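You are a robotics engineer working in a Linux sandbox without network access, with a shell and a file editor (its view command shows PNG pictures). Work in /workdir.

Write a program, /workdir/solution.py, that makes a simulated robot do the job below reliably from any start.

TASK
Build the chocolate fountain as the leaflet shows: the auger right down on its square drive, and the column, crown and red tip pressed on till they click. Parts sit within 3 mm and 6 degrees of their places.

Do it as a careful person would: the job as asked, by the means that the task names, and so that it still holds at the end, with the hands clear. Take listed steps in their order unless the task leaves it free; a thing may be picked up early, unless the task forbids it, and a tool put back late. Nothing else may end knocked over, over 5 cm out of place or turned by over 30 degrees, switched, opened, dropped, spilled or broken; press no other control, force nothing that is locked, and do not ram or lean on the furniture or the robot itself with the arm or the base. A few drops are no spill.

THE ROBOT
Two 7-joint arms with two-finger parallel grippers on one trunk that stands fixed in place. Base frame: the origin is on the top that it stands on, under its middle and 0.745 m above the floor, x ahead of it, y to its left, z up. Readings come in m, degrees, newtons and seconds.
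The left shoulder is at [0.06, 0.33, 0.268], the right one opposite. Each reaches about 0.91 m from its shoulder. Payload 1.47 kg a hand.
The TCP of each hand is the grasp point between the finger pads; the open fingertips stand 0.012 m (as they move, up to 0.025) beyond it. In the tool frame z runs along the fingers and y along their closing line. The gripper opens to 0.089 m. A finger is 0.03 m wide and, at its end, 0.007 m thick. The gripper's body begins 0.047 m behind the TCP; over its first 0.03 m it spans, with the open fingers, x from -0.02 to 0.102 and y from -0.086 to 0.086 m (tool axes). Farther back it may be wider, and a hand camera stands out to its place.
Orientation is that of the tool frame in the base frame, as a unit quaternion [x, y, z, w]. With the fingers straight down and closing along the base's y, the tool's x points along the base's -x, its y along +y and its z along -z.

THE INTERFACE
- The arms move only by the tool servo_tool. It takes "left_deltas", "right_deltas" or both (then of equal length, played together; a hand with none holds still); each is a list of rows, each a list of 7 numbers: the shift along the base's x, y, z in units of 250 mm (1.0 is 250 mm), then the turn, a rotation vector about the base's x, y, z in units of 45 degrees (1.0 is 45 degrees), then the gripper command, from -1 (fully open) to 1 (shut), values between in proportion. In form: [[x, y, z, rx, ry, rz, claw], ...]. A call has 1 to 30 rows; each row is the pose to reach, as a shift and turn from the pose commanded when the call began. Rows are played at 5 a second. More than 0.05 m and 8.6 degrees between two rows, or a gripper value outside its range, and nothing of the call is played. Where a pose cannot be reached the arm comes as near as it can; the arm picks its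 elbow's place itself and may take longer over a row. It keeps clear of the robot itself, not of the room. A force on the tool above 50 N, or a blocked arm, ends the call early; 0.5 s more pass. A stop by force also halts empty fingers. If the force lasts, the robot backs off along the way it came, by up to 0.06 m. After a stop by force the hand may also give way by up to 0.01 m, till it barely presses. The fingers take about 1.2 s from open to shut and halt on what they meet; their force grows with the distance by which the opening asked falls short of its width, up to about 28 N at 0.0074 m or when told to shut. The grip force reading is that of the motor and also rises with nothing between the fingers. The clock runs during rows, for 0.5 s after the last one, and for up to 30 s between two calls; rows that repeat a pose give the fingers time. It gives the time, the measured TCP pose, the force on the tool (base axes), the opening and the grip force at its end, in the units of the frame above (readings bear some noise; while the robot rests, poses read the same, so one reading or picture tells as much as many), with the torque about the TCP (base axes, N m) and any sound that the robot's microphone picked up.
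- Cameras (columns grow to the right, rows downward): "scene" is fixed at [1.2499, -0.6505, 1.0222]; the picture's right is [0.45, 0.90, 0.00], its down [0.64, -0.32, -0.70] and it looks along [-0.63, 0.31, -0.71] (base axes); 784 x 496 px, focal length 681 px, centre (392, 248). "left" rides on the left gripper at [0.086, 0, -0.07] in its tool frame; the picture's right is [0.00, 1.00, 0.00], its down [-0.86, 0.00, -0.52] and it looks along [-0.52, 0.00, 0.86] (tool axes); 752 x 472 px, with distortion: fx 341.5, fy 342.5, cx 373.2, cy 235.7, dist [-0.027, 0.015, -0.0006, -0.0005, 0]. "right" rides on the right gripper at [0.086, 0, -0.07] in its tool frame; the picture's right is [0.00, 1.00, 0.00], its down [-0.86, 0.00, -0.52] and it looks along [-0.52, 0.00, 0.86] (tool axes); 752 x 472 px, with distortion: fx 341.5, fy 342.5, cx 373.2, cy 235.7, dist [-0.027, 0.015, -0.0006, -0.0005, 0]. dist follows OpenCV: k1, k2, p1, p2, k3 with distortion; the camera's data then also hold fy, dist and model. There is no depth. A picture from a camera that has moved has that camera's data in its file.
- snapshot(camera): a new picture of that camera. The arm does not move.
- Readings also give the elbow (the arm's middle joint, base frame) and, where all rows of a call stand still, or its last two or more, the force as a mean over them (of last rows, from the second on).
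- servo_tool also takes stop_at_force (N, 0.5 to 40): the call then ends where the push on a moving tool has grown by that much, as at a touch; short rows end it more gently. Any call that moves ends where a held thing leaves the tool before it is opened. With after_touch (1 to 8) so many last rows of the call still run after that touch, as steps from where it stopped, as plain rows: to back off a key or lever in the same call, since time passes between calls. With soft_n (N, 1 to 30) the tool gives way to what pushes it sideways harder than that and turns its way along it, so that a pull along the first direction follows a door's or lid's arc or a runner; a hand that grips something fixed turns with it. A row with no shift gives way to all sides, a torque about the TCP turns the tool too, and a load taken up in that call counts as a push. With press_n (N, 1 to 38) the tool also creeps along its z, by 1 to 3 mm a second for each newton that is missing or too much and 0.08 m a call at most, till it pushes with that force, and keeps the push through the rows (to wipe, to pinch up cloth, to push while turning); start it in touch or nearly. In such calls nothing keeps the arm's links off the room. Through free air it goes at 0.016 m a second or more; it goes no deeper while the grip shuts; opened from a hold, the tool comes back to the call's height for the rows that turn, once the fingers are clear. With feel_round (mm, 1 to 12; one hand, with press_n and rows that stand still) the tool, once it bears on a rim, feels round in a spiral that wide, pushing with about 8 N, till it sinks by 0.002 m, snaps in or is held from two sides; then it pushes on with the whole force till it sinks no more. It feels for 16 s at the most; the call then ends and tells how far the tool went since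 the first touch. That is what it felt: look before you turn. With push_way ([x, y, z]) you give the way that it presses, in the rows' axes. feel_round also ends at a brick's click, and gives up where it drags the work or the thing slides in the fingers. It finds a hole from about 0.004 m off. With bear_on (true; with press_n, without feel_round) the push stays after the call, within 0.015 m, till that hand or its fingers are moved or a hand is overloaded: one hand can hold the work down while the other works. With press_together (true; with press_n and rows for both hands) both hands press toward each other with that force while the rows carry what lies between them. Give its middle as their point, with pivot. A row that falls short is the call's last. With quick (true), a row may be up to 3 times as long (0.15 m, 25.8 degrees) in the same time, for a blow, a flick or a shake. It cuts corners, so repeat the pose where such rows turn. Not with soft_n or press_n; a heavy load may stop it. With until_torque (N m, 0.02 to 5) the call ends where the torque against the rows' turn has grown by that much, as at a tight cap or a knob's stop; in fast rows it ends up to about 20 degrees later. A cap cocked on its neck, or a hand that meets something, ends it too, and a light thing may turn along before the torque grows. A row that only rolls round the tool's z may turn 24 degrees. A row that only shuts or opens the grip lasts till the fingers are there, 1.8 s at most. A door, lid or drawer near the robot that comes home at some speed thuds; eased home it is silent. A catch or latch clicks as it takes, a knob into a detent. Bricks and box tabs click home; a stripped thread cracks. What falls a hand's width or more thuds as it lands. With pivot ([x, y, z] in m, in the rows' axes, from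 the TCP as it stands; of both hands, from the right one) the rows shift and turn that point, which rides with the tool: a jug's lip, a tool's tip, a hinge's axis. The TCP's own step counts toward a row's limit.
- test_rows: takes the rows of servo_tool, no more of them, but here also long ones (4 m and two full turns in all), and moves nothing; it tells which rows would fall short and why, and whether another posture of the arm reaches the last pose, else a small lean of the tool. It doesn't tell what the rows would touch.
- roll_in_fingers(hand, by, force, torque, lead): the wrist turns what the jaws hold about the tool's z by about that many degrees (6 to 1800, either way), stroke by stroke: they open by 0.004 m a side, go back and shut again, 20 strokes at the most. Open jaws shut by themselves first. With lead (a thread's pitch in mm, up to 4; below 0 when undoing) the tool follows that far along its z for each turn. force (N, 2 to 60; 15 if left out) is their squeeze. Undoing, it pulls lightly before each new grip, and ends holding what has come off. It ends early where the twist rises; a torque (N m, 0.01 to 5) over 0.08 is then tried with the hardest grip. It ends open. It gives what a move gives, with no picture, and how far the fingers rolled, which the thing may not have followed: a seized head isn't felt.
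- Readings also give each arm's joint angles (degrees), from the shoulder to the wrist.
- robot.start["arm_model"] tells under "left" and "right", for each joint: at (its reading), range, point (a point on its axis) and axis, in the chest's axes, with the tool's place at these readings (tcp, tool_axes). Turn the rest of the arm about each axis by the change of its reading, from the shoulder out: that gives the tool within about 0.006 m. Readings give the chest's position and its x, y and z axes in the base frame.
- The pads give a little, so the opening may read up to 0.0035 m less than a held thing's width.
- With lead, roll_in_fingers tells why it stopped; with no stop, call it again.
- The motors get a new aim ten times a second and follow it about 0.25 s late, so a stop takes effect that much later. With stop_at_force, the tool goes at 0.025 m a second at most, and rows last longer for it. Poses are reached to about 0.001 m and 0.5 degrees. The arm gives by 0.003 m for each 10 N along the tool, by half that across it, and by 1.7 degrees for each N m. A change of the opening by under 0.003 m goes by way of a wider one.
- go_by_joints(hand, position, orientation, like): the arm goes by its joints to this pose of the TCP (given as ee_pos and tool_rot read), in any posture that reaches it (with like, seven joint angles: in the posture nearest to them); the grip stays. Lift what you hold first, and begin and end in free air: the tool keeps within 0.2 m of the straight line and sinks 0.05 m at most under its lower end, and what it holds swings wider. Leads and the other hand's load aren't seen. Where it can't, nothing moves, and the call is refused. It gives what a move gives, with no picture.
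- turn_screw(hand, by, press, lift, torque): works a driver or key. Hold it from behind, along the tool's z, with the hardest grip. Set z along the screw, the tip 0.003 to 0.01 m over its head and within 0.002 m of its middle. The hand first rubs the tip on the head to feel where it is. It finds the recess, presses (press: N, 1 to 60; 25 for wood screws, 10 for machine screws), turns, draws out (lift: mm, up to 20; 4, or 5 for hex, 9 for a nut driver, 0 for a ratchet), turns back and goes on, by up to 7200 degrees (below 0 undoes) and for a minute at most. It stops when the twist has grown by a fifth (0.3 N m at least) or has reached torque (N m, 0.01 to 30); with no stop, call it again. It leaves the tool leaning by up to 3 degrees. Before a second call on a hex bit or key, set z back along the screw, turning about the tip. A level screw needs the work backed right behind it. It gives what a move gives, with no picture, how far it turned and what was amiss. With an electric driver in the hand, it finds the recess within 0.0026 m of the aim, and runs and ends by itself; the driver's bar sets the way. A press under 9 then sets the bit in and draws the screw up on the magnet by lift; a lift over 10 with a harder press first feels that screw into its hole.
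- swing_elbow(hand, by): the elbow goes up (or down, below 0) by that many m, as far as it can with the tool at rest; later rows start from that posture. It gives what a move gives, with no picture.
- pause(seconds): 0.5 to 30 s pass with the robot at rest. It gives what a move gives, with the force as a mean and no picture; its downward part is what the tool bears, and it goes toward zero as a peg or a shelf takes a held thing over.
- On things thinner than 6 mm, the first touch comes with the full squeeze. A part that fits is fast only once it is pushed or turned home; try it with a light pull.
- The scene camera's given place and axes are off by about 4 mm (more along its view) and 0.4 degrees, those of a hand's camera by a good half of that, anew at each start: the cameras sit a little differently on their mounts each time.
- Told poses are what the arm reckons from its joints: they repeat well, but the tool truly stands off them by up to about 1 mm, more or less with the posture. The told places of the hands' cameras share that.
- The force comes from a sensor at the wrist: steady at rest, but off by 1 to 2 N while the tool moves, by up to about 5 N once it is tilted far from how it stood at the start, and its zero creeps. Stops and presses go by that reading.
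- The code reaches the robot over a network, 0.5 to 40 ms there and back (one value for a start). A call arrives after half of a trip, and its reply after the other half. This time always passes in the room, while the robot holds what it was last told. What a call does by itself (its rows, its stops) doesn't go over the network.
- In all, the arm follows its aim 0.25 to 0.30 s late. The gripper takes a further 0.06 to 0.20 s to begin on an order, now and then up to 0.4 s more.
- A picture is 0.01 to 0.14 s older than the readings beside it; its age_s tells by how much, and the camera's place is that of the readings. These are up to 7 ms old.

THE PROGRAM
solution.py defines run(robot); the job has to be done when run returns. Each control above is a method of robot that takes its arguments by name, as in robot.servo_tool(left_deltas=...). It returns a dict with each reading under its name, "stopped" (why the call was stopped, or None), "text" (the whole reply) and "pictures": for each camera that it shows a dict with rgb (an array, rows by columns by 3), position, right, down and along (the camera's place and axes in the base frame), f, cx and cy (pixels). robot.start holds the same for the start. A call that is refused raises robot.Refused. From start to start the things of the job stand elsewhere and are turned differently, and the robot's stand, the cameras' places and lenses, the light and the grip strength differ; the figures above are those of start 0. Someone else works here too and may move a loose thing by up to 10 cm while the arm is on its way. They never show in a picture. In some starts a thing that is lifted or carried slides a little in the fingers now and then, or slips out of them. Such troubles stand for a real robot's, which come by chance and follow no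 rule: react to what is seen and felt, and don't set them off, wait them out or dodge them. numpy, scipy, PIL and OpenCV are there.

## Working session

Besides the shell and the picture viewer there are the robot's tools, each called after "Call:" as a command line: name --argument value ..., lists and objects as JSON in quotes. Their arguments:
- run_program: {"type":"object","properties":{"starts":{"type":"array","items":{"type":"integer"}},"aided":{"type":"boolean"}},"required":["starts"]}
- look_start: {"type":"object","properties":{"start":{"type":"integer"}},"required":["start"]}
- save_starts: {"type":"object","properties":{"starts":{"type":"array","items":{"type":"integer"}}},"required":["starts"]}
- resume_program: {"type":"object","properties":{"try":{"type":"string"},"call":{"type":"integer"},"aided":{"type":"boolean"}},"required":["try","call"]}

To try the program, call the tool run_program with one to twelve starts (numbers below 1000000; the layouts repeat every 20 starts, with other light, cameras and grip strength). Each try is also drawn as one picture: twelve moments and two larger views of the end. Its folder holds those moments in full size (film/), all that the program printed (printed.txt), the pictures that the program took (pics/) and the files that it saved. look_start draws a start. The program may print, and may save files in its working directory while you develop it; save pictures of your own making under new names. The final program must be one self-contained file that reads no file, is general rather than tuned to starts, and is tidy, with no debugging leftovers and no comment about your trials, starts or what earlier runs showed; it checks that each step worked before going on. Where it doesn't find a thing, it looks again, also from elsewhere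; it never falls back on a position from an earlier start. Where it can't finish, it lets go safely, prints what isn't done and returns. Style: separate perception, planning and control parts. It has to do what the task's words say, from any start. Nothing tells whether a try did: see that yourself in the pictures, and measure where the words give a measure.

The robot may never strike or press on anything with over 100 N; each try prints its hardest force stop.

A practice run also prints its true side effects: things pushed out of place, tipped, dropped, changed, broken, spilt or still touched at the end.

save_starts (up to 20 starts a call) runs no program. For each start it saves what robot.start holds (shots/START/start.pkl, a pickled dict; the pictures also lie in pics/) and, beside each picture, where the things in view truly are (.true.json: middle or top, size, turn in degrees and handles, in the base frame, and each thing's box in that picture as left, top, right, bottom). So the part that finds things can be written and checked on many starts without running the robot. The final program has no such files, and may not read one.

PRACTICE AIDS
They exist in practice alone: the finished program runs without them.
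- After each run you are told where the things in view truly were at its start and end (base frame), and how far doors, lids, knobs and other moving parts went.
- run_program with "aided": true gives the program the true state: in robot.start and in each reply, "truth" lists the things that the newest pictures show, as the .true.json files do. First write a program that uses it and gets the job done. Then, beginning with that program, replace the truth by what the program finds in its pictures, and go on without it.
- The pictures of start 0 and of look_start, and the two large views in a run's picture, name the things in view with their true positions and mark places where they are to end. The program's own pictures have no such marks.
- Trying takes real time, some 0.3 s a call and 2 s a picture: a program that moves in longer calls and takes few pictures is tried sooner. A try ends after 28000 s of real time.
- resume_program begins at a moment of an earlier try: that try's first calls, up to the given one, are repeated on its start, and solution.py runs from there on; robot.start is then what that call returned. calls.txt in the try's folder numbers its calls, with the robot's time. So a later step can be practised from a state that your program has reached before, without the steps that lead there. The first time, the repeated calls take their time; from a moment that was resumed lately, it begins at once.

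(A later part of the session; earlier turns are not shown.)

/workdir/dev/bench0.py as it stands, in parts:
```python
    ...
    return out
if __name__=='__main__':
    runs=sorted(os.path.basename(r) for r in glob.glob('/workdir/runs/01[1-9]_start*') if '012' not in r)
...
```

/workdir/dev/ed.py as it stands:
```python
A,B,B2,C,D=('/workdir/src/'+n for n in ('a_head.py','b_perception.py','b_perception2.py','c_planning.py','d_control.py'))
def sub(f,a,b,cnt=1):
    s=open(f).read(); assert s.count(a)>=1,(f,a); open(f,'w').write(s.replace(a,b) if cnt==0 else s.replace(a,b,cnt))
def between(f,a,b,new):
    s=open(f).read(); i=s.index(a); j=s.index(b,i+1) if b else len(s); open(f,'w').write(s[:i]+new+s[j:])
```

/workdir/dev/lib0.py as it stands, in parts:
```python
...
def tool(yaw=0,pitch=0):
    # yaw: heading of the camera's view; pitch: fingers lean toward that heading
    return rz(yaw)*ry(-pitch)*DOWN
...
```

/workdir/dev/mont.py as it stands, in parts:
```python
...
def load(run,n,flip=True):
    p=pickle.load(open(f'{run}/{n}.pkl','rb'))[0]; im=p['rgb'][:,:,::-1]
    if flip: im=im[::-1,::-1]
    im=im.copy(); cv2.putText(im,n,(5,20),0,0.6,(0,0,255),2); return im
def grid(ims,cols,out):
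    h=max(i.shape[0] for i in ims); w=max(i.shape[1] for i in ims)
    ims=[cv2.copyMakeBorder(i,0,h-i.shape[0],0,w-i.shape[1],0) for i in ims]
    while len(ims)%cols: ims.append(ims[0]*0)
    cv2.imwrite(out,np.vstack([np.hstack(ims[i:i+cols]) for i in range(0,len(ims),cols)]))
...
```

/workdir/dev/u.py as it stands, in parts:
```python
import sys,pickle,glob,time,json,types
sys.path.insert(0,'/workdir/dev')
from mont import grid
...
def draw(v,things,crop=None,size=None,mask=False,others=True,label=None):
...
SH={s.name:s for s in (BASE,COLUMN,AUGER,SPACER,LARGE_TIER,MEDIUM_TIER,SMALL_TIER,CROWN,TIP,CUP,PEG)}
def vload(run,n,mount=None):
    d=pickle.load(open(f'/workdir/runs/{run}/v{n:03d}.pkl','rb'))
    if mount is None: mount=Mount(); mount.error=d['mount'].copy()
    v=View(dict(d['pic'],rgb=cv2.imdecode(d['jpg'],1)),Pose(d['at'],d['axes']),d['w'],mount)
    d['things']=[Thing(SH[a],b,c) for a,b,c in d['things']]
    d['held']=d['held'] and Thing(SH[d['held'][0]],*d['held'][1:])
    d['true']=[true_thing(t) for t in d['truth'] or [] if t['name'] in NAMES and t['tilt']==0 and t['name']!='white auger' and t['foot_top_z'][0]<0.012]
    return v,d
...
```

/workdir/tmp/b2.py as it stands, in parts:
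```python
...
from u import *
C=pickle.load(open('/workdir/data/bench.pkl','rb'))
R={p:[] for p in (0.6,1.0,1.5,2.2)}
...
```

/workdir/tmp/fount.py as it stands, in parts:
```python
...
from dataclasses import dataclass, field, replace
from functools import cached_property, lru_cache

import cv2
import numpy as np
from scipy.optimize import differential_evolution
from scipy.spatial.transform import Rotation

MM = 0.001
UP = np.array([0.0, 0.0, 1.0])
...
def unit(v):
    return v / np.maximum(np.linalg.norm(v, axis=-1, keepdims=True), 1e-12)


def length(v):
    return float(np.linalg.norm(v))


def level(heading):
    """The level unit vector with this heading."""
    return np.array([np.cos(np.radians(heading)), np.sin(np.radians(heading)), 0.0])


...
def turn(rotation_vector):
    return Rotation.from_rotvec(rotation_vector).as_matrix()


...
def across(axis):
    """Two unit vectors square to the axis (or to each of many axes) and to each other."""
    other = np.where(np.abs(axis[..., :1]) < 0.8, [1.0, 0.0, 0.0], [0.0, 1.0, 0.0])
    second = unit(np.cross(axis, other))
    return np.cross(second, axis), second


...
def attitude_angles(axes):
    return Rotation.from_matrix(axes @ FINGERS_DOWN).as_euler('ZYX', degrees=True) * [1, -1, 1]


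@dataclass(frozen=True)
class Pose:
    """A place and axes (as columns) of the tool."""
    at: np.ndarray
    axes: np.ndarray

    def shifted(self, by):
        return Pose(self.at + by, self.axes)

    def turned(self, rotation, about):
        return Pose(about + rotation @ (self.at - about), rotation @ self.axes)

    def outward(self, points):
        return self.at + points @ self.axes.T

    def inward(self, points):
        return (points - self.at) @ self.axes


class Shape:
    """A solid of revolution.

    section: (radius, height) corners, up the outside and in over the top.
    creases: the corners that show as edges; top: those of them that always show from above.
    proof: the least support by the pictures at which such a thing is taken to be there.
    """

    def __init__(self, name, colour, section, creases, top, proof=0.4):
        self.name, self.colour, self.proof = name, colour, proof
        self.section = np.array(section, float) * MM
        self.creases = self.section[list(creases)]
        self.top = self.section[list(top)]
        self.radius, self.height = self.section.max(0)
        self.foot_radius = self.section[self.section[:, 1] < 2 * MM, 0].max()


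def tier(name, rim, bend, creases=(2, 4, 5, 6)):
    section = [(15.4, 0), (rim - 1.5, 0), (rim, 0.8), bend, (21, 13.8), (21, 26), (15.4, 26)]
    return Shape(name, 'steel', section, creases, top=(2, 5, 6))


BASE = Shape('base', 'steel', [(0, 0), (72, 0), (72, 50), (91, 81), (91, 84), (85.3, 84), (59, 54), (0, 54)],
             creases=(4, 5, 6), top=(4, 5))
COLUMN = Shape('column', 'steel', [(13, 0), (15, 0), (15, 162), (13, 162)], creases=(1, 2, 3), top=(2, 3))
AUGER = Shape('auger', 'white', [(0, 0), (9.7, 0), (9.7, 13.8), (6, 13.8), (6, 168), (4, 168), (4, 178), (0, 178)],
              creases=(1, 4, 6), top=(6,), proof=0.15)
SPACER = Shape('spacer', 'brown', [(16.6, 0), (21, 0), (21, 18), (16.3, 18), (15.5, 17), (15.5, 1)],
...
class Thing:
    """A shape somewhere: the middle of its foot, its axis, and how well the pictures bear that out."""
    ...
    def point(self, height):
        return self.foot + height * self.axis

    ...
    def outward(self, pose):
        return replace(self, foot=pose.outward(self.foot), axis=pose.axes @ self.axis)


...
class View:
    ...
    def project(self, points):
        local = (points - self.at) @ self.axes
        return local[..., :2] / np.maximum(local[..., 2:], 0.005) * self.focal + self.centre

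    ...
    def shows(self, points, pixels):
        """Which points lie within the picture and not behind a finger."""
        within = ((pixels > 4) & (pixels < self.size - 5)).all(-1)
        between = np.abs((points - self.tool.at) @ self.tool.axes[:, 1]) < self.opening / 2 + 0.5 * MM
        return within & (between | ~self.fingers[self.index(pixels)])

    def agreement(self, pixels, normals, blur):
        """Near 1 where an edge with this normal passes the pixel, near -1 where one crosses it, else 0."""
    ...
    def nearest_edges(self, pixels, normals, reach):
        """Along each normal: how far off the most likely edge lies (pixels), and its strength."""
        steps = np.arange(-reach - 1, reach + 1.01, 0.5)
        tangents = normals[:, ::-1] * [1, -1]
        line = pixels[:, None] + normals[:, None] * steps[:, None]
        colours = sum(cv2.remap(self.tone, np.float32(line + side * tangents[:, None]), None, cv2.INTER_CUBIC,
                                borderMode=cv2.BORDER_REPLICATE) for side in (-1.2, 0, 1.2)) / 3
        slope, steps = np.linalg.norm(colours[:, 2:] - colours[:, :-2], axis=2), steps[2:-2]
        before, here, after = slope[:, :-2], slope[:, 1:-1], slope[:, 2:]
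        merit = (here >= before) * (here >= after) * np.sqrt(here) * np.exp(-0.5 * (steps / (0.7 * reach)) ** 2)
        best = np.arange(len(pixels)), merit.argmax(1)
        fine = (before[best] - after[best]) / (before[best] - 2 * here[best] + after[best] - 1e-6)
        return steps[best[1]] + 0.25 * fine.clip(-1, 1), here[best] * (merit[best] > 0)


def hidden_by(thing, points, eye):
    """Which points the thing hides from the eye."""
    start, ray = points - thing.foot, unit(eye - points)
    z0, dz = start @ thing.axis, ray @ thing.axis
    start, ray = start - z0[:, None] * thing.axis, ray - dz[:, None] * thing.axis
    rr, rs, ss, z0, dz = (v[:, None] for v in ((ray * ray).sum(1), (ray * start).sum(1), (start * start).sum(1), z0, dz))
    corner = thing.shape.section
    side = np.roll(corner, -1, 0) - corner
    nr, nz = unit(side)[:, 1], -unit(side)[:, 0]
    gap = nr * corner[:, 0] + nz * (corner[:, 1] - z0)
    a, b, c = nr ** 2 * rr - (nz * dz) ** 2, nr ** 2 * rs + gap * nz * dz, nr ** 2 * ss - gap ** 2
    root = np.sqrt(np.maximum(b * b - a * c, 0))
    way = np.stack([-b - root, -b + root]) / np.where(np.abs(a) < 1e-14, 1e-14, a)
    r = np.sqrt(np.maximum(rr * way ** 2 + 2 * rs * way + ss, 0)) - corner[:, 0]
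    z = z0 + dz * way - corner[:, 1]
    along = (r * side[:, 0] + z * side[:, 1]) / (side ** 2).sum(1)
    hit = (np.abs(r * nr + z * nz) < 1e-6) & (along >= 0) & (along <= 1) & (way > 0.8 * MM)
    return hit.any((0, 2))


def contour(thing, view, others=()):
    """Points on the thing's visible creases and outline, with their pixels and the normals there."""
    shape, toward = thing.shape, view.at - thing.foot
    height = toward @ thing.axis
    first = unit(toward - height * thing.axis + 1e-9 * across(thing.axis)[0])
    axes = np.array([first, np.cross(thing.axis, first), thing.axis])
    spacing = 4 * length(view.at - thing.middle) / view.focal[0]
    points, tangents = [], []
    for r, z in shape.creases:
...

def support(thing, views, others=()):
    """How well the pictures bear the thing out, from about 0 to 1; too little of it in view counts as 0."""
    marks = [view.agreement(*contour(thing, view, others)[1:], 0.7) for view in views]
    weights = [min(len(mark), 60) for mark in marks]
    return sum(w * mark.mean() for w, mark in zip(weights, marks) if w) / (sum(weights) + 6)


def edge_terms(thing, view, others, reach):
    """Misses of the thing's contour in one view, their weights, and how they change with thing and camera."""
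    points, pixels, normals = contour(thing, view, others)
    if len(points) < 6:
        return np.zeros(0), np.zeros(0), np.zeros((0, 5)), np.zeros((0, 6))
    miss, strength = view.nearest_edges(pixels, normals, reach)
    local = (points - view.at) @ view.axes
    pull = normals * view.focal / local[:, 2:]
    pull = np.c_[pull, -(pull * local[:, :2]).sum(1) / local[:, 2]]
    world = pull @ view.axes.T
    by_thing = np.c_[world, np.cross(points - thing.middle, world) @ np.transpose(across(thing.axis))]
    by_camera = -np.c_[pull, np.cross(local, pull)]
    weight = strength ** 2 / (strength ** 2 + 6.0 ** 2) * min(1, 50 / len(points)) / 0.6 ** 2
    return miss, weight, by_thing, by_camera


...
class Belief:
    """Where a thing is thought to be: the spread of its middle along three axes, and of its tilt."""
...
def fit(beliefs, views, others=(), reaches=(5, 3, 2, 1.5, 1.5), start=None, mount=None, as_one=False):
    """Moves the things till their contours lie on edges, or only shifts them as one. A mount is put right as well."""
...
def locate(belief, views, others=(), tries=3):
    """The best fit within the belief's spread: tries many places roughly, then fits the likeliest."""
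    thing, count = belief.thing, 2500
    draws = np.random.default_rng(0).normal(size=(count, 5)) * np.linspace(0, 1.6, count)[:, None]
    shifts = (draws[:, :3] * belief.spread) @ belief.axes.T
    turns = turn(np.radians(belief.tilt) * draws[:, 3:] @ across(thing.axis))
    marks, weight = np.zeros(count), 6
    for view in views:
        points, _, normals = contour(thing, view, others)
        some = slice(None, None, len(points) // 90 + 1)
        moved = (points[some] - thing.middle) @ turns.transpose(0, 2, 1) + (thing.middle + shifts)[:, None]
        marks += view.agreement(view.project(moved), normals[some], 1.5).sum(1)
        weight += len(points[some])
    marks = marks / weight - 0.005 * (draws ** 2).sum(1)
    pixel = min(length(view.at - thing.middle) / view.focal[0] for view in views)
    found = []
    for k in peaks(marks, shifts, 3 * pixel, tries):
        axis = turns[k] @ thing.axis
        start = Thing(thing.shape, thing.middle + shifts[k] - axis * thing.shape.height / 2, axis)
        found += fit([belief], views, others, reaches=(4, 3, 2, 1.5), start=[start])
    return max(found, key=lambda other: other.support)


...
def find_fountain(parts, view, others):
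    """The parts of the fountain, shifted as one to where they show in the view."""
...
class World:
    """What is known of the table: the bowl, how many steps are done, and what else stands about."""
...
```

View /workdir/tmp/a.png

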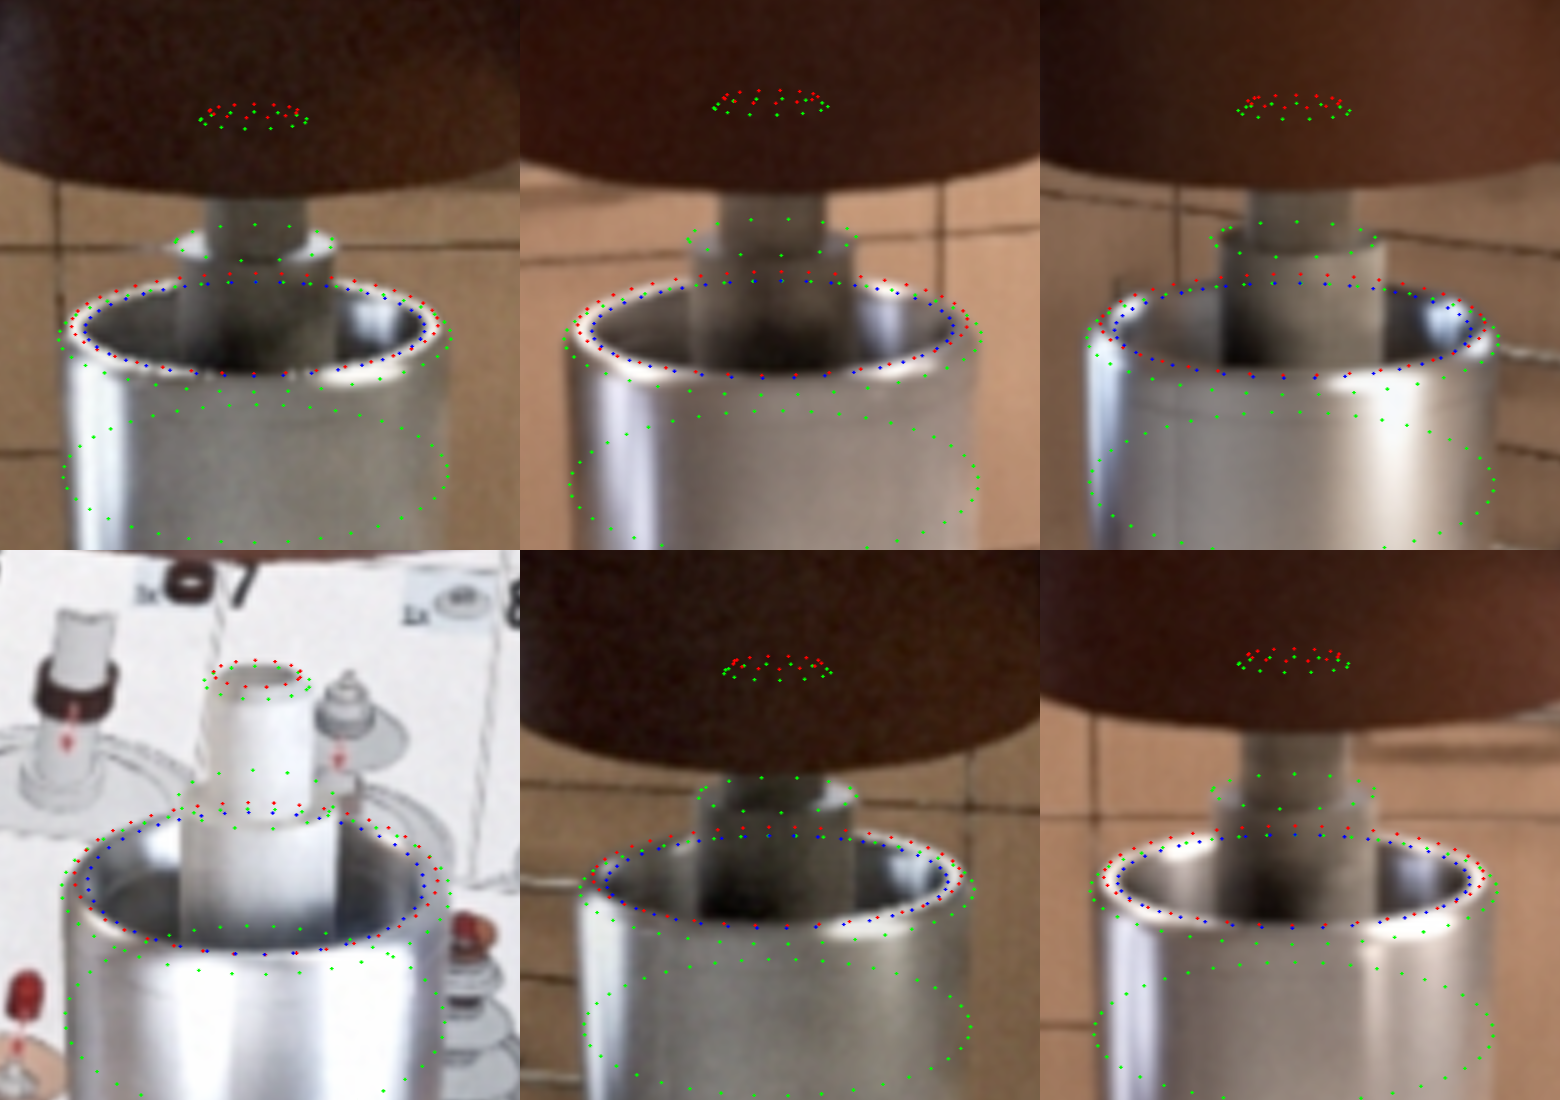

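```bash
cd /workdir && rm -rf src_v2 && cp -r src src_v2 && cat > tmp/e1.py <<'E'
import sys; sys.path.insert(0,'/workdir/dev')
from ed import *
sub(A,"""        self.creases = self.section[list(creases)]
""","""        self.creases = creases
""")
sub(A,"""    creases: the corners that show as edges; top: those of them that always show from above.""","""    creases: the corners that show as edges even within the outline; top: the corners that always show from above.""")
sub(A,"""[(13, 0), (15, 0), (15, 162), (13, 162)], creases=(1, 2, 3), top=(2, 3))
AUGER = Shape('auger', 'white', [(0, 0), (9.7, 0), (9.7, 13.8), (6, 13.8), (6, 168), (4, 168), (4, 178), (0, 178)],
              creases=(1, 4, 6), top=(6,), proof=0.15)""","""[(13, 0), (15, 0), (15, 160.7), (14, 162), (13, 162)], creases=(0, 1, 4), top=(2, 4))
AUGER = Shape('auger', 'white', [(0, 0), (9.7, 0), (9.7, 13.8), (6, 13.8), (6, 168), (4, 168), (4, 177.3), (3.3, 178),
                                 (0, 178)], creases=(1, 4, 7), top=(7,), proof=0.15)""")
sub(A,"""        self.foot_radius =""","""        self.sides = np.roll(self.section, -1, 0) - self.section
        self.normals = unit(self.sides)[:, ::-1] * [1, -1]
        self.foot_radius =""")
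sub(B,"""    corner = thing.shape.section
    side = np.roll(corner, -1, 0) - corner
    nr, nz = unit(side)[:, 1], -unit(side)[:, 0]
""","""    corner, side, (nr, nz) = thing.shape.section, thing.shape.sides, thing.shape.normals.T
""")
sub(B,"cv2.remap(self.tone, np.float32(line","cv2.remap(self.rgb, np.float32(line")
sub(B,"""        slope, steps = np.linalg.norm(colours[:, 2:] - colours[:, :-2], axis=2), steps[2:-2]
""","""        gain = 5 * (colours.mean((1, 2))[:, None] + 4) ** -0.4
        slope, steps = gain * np.linalg.norm(colours[:, 2:] - colours[:, :-2], axis=2), steps[2:-2]
""")
between(B,"def contour(","def support(",'''@dataclass(frozen=True)
class Contour:
    """Points on a thing's visible creases and outline, their pixels and the normals there, and their weights."""
    points: np.ndarray
    pixels: np.ndarray
    normals: np.ndarray
    weights: np.ndarray


def outline(shape, distance, height, spacing):
    """Points and tangents on the creases and the outline of a shape, for an eye this far along x and this high."""
    points, tangents = [], []
    for k, (r, z) in enumerate(shape.section):
        angle = np.linspace(0, 2 * np.pi, int(np.clip(2 * np.pi * r / spacing, 14, 100)), endpoint=False)
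        facing = np.c_[distance * np.cos(angle) - r, np.full(len(angle), height - z)] @ shape.normals[[k - 1, k]].T
        convex = shape.sides[k] @ shape.normals[k - 1] < 0
        angle = angle[(facing.max(1) > 0) if k in shape.creases else (facing.prod(1) < 0) & convex & (r > 0)]
        points.append(np.c_[r * np.cos(angle), r * np.sin(angle), np.full(len(angle), z)])
        tangents.append(np.c_[-np.sin(angle), np.cos(angle), 0 * angle])
    for (r0, z0), (r1, z1) in zip(shape.section[:-1], shape.section[1:]):
        cosine = (r0 + (r1 - r0) * (height - z0) / (z1 - z0)) / distance if z1 - z0 > 2.9 * MM else 1
        if abs(cosine) < 0.9:
            count = int(np.clip(np.hypot(r1 - r0, z1 - z0) / spacing, 2, 40))
            share = (np.arange(count)[:, None] + 1) / (count + 1)
            for sine in np.sqrt(1 - cosine ** 2) * np.array([-1, 1]):
                low, high = (np.array([(r + 1e-5) * cosine, (r + 1e-5) * sine, z]) for r, z in ((r0, z0), (r1, z1)))
                points.append(low + share * (high - low))
                tangents.append(np.tile(unit(high - low), (count, 1)))
    return np.vstack(points), np.vstack(tangents)


def contour(thing, view, others=()):
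    """The thing's contour in the view. Points that crowd together in the picture share their weight."""
    toward = view.at - thing.foot
    height = toward @ thing.axis
    first = unit(toward - height * thing.axis + 1e-9 * across(thing.axis)[0])
    axes = np.array([first, np.cross(thing.axis, first), thing.axis])
    points, tangents = outline(thing.shape, max(toward @ first, 1e-6), height,
                               4 * length(view.at - thing.middle) / view.focal[0])
    points, tangents = thing.foot + points @ axes, tangents @ axes
    seen = view.shows(points, view.project(points))
    if thing.shape is BASE:
        seen &= points[:, 2] > thing.foot[2] + 52 * MM
    sight = unit(thing.middle - view.at)
    for other in (thing, *others):
        reach = sum(np.hypot(t.shape.radius, t.shape.height / 2) for t in (thing, other))
        if seen.any() and length(np.cross(other.middle - view.at, sight)) < reach:
            seen[seen] = ~hidden_by(other, points[seen], view.at)
    points, pixels = points[seen], view.project(points[seen])
    normals = unit(view.project(points + 1e-4 * tangents[seen]) - pixels)[:, ::-1] * [1, -1]
    return Contour(points, pixels, normals, 1 / np.exp(-cdist(pixels, pixels, 'sqeuclidean') / 7).sum(1))


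''')
between(B,"def support(","def edge_terms(",'''def evidence(thing, view, others=()):
    """How much of the thing's contour lies on edges, and how much of it there is, by the points' weights."""
    seen = contour(thing, view, others)
    return seen.weights @ view.agreement(seen.pixels, seen.normals, 0.7), seen.weights.sum()


def support(thing, views, others=()):
    """How well the pictures bear the thing out, from about 0 to 1; too little of it in view counts as 0."""
    on_edges, whole = np.transpose([evidence(thing, view, others) for view in views])
    share = np.minimum(1, 50 / (whole + 1e-6))
    return share @ on_edges / (share @ whole + 5)


''')
sub(B,"""    points, pixels, normals = contour(thing, view, others)
    if len(points) < 6:""","""    points, pixels, normals, weights = astuple(contour(thing, view, others))
    if len(points) < 6:""")
sub(B,"* min(1, 50 / len(points)) / 0.6 ** 2","* weights * min(1, 50 / weights.sum()) / 0.6 ** 2")
sub(B,'''@dataclass(frozen=True)
class Contour:''','''class Contour(NamedTuple):''')
sub(B,"astuple(contour(thing, view, others))","contour(thing, view, others)")
sub(A,"from functools import cached_property, lru_cache\n","from functools import cached_property, lru_cache\nfrom typing import NamedTuple\n")
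sub(A,"from scipy.spatial.transform","from scipy.spatial.distance import cdist\nfrom scipy.spatial.transform")
sub(B2,"points, _, normals = contour(thing, view, others)","points, _, normals, weights = contour(thing, view, others)")
sub(B2,"normals[some], 1.5).sum(1)\n        weight += len(points[some])","normals[some], 1.5) @ weights[some]\n        weight += weights[some].sum()")
E
python3 tmp/e1.py && cat > tmp/b3.py <<'E'
import sys; sys.path.insert(0,'/workdir/dev')
from u import *
C=pickle.load(open('/workdir/data/bench.pkl','rb'))
def in_hand(held,view,others,P):
    was=held.outward(view.tool); y=view.tool.axes[:,1]; pivot=was.point(-held.foot@held.axis+P.get('pv',0.01))
    fw=np.cross(was.axis,y); fw=unit(fw)
    g=np.array([(a,b) for a in np.arange(-5,5.1,0.7) for b in np.arange(-5,5.1,0.35)])*MM
    sight=unit(was.middle-view.at); up=np.cross(sight,y)
    shifts=g[:,:1]*sight+g[:,1:]*up
    offers=[]; whole=contour(was,view,others).weights.sum()
    for angle in np.arange(-14,14.1,P.get('da',1.5 if 0 else 1)):
        R=turn(np.radians(angle)*y); t=Thing(was.shape,pivot+R@(was.foot-pivot),R@was.axis)
        c=contour(t,view,others); some=slice(None,None,len(c.points)//120+1)
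        m=view.agreement(view.project(c.points[some]+shifts[:,None]),c.normals[some],0.7)@c.weights[some]*some.step/whole
        m-=P['ps']*np.linalg.norm(g,axis=1)/MM+P['pa']*abs(angle)
        k=m.argmax(); offers.append((m[k],angle,replace(t,foot=t.foot+shifts[k])))
    m,angle,t=max(offers,key=lambda o:o[0])
    A=np.array([fw,y,was.axis]).T
    b=Belief(t,(1.5*MM,1*MM,1.5*MM),P['lt'],A)
    r=fit([b],[view],others,reaches=(2,1.5,1.5))[0]
    return r,m,angle,offers
if __name__=='__main__':
  P=dict(ps=0.004,pa=0.004,lt=1.5)
  for c in C:
    if c['shape'] not in sys.argv[1].split(','): continue
    if not c['first'] and c['n']%3: continue
    v,d=vload(c['run'],c['n']); held=Thing(SH[c['pick'][0]],*c['pick'][1:]) if c['first'] else d['held']
    hd=attitude_angles(v.tool.axes)[0]; A=np.array([level(hd),level(hd+90),UP]); was=held.outward(v.tool)
    t0=time.time(); r,m,ang,off=in_hand(held,v,d['things'],P); dt=time.time()-t0
    w=World(base=d['things'][0],done=d['done']); (b,*_),s=find_fountain(w.fountain,v,[r])
    eb=A[:2,:2]@(b.foot[:2]-c['axis'])*1e3; e=A@(r.middle-c['centre'])*1e3
    sg=lambda t:np.degrees(np.arcsin(t.axis@level(hd)))
    print('%s %3d %s pri %s t%4.1f | e %s t%5.1f tt%d s%.2f | B %s rel %s'%(c['run'][-2:],c['n'],'F' if c['first'] else ' ',np.round(A@(was.middle-c['centre'])*1e3,1)[[0,2]],sg(was),np.round(e,1)[[0,2]],sg(r),c['tilt'],r.support,np.round(eb[0],1),np.round(e[:2]-eb,1)))
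  print(dt)
E
OMP_NUM_THREADS=1 python3 tmp/b3.py spacer | sed 's/  */ /g'
```

```text
40 15 F pri [ 0.2 -1.2] t 0.2 | e [ 3.9 -0.8] t -0.4 tt1 s0.67 | B -1.4 rel [ 5.3 -0.9]
40 23 F pri [ 1. -1.] t 0.3 | e [ 0.3 -0.6] t 1.1 tt1 s0.70 | B -1.0 rel [1.3 0.2]
40 24 pri [ 0.8 -0.7] t 0.1 | e [ 0.3 -0.5] t 0.0 tt0 s0.69 | B -1.1 rel [1.5 0.4]
40 32 F pri [0.5 0.7] t 0.1 | e [0.6 0.1] t 0.1 tt0 s0.72 | B -0.2 rel [0.8 0.2]
40 33 pri [ 0.3 -0.3] t 0.1 | e [-0.1 -0.2] t -0.2 tt0 s0.74 | B -0.2 rel [0.1 0.2]
43 39 F pri [-1.5 0.5] t 0.0 | e [-1.4 0.1] t -0.0 tt0 s0.74 | B -2.0 rel [0.7 0.5]
43 66 F pri [ 3.1 -1.6] t 0.0 | e [-0.3 -0.6] t -0.9 tt2 s0.73 | B -1.8 rel [ 1.5 -0.4]
43 84 F pri [-1. -0.1] t 0.0 | e [1.6 0.1] t -0.3 tt0 s0.68 | B -1.8 rel [3.4 0.6]
02 21 F pri [-0.1 0.6] t 0.2 | e [0. 0.1] t 0.2 tt0 s0.71 | B -1.6 rel [ 1.6 -0.2]
03 15 F pri [-0.8 -0.1] t-0.2 | e [-0.5 -0.6] t -0.3 tt0 s0.68 | B -1.4 rel [0.9 0.6]
03 23 F pri [2.4 0. ] t-0.2 | e [ 5.5 -0.6] t 0.4 tt1 s0.71 | B -0.2 rel [ 5.7 -0.1]
42 21 F pri [ 1. -0.2] t 0.0 | e [1.7 0. ] t -0.0 tt0 s0.58 | B -0.1 rel [ 1.9 -1.2]
42 30 F pri [-0.2 -0.5] t-0.5 | e [-1.2 -0.2] t -1.0 tt1 s0.72 | B -2.7 rel [1.5 0.6]
42 33 pri [ 2.2 -3.1] t 0.0 | e [ 1.9 -0.4] t -9.2 tt7 s0.73 | B -3.5 rel [5.4 0.5]
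42 36 pri [ 3.5 -3.6] t-0.1 | e [ 2.7 -0.9] t -8.8 tt7 s0.71 | B -3.5 rel [6.2 0.3]
42 51 F pri [ 0.5 -0. ] t 0.0 | e [-0.9 0.1] t -0.4 tt0 s0.71 | B -2.7 rel [ 1.8 -0.1]
42 54 pri [ 3.1 -3.8] t 0.1 | e [ 4.7 -0. ] t-10.7 tt12 s0.58 | B -3.2 rel [ 7.8 -0.3]
42 57 pri [ 3.5 -4. ] t 0.1 | e [ 5.8 -1.4] t-12.8 tt15 s0.53 | B -3.4 rel [9.2 0.1]
42 72 F pri [-1.3 -0.3] t 0.0 | e [-1.7 -0.2] t 0.1 tt0 s0.71 | B -3.0 rel [1.3 0.6]
42 75 pri [ 1.7 -1.9] t 0.0 | e [-1.2 0.3] t -5.1 tt5 s0.77 | B -3.0 rel [1.8 0.2]
42 78 pri [ 1.5 -2.7] t 0.1 | e [ 1.4 -0.7] t -6.5 tt5 s0.71 | B -2.7 rel [4.1 0.8]
42 93 F pri [-1.1 -0.6] t 0.0 | e [-1.5 -0.5] t -0.6 tt0 s0.71 | B -2.8 rel [1.3 0.3]
42 101 F pri [-0.8 -0.4] t-0.0 | e [-2.2 -0.7] t 0.2 tt0 s0.72 | B -2.7 rel [0.5 0.6]
45 18 F pri [-1.6 0.1] t 0.0 | e [-2.1 1.9] t -4.0 tt1 s0.53 | B -1.2 rel [-1. 2.]
45 26 F pri [ 0.7 -0.3] t-0.1 | e [ 0.6 -0. ] t 0.1 tt0 s0.63 | B -0.6 rel [ 1.3 -1.1]
45 34 F pri [-1.2 0.3] t-0.3 | e [-2.2 2.2] t -4.2 tt1 s0.55 | B -0.5 rel [-1.7 1.7]
46 15 F pri [-0.3 -0. ] t 0.0 | e [ 0.5 -0.5] t 0.4 tt0 s0.69 | B -0.6 rel [ 1.1 -1.6]
46 18 pri [ 0.5 -2. ] t 0.1 | e [ 0.3 -0.8] t -4.2 tt4 s0.75 | B -1.4 rel [1.7 0.5]
46 21 pri [ 1.2 -0.3] t 0.2 | e [ 0.6 -0.3] t -0.0 tt0 s0.74 | B -0.5 rel [ 1.1 -0.3]
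46 36 F pri [0.8 0.2] t-0.2 | e [-0.6 0.3] t -0.7 tt0 s0.69 | B -1.4 rel [0.8 0.6]
46 44 F pri [ 1.2 -1.3] t-0.2 | e [ 0.5 -0. ] t -7.1 tt7 s0.58 | B -0.6 rel [1.1 0.3]
46 67 F pri [-2. 0.] t-0.1 | e [-1.8 -0. ] t -0.1 tt0 s0.66 | B -2.9 rel [ 1. -0.7]
49 27 F pri [-0.5 0.5] t-0.1 | e [-0.7 0.2] t -0.9 tt0 s0.64 | B -1.2 rel [ 0.5 -0.2]
49 30 pri [-0.3 -1.3] t-0.1 | e [-0.4 -0.5] t -4.4 tt5 s0.65 | B -2.5 rel [ 2.1 -0. ]
49 33 pri [ 0.3 -0. ] t 0.3 | e [-0.4 0.7] t -1.2 tt1 s0.58 | B -2.7 rel [ 2.3 -0.5]
49 48 F pri [-0.2 0.1] t 0.3 | e [-0.3 -0.2] t 0.2 tt0 s0.67 | B -0.8 rel [ 0.5 -0.3]
49 56 F pri [0.3 0. ] t 0.0 | e [ 0.5 -0.2] t -0.3 tt1 s0.74 | B -0.5 rel [1.1 0.1]
49 75 F pri [-1.6 -0.2] t 0.0 | e [-1.5 -0.4] t 0.0 tt0 s0.69 | B -1.3 rel [-0.1 0.5]
51 15 F pri [ 1.2 -0.4] t-0.1 | e [0.8 0.5] t -0.0 tt0 s0.69 | B -0.5 rel [ 1.3 -0.7]
51 35 F pri [ 2.6 -0.3] t 0.2 | e [ 0.8 -0.8] t 0.9 tt1 s0.68 | B -1.0 rel [ 1.8 -1.1]
51 43 F pri [ 2.2 -0.5] t 0.1 | e [ 1.7 -0.9] t 0.1 tt0 s0.71 | B -0.1 rel [ 1.9 -1.5]
53 18 F pri [ 1. -0.2] t 0.0 | e [-0.2 -0.1] t -0.2 tt0 s0.67 | B -1.1 rel [ 0.8 -0.1]
53 26 F pri [-0.4 0.2] t 0.0 | e [-0.5 -0. ] t -0.2 tt1 s0.70 | B 0.2 rel [-0.7 -0.3]
53 34 F pri [0.8 0.3] t 0.3 | e [ 1.7 -0.2] t -0.3 tt0 s0.67 | B 0.6 rel [ 1.1 -0.9]
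55 15 F pri [ 1.6 -1. ] t-0.2 | e [-1.2 -0.7] t -2.6 tt3 s0.72 | B -2.8 rel [1.6 0.5]
55 18 pri [ 2.1 -2. ] t-0.1 | e [-0.6 -0.2] t -5.0 tt5 s0.70 | B -2.9 rel [2.3 1. ]
55 21 pri [ 3. -2.3] t-0.0 | e [-0.6 -0. ] t -4.9 tt5 s0.71 | B -2.5 rel [1.9 0.2]
55 36 F pri [-1.1 0.4] t 0.2 | e [-1.3 -0. ] t -0.1 tt0 s0.62 | B -1.9 rel [0.6 0.4]
55 39 pri [ 3.3 -4.7] t-0.2 | e [ 6.5 -2.5] t-14.6 tt18 s0.45 | B -3.4 rel [ 9.9 -0.2]
55 42 pri [ 7.1 -9.7] t-0.3 | e [10. -9.1] t -1.0 tt29 s0.39 | B 2.8 rel [7.2 0.6]
55 57 F pri [1.5 0. ] t-0.1 | e [ 5.1 -0.5] t -1.3 tt0 s0.61 | B -0.0 rel [ 5.1 -0.5]
55 78 F pri [-0.6 0.1] t-0.2 | e [-1.1 -0.5] t -0.1 tt0 s0.74 | B -2.3 rel [1.2 0.5]
55 81 pri [ 2.1 -1.4] t 0.1 | e [-0.4 -0.2] t -3.1 tt3 s0.75 | B -3.2 rel [2.7 0.2]
55 84 pri [ 1. -2.4] t-0.1 | e [-0.8 -0.9] t -3.2 tt3 s0.75 | B -3.4 rel [2.6 0.2]
57 15 F pri [-1.5 -0.1] t-0.1 | e [-1.3 -0.5] t -0.2 tt0 s0.60 | B -2.1 rel [0.9 0.3]
57 23 F pri [ 1. -1.7] t-0.2 | e [ 0.6 -0.4] t -2.2 tt2 s0.74 | B -0.4 rel [1. 0.2]
57 24 pri [ 2. -2.5] t-0.1 | e [ 3.5 -0.9] t -6.1 tt4 s0.75 | B -1.8 rel [ 5.3 -0.8]
57 27 pri [ 4.3 -2.7] t 0.2 | e [ 0.9 -0.3] t -6.6 tt6 s0.75 | B -1.7 rel [ 2.5 -0.2]
57 30 pri [ 4.3 -2.4] t 0.3 | e [ 3.8 -0.8] t -5.6 tt4 s0.76 | B -0.5 rel [ 4.2 -1.2]
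57 44 F pri [2. 0.2] t-0.1 | e [1.6 0.1] t -0.1 tt0 s0.70 | B 0.3 rel [1.3 0.3]
57 66 F pri [1. 0.2] t-0.0 | e [ 1.2 -0.1] t 0.2 tt1 s0.67 | B 1.8 rel [-0.7 -0.4]
0.18171906471252441
```

```bash
cd /workdir && cat > tmp/s3.py <<'E'
import sys; sys.path.insert(0,'/workdir/dev'); sys.path.insert(0,'/workdir/tmp')
from b3 import *
ims=[]
for run,n in [('011_start40',15),('013_start1003',23),('013_start55',57),('013_start45',18),('011_start43',84),('013_start57',24)]:
    v,d=vload(run,n); r,m,a,off=in_hand(d['held'],v,d['things'],dict(ps=0.004,pa=0.004,lt=1.5))
    v.rgb=255*(v.rgb/255)**0.7
    ims.append(draw(v,[r],crop=r,size=560,label=f'{run} {n}')[90:470])
grid(ims,3,'/workdir/tmp/a.png')
E
OMP_NUM_THREADS=1 python3 tmp/s3.py
```

```text
(no output)
```

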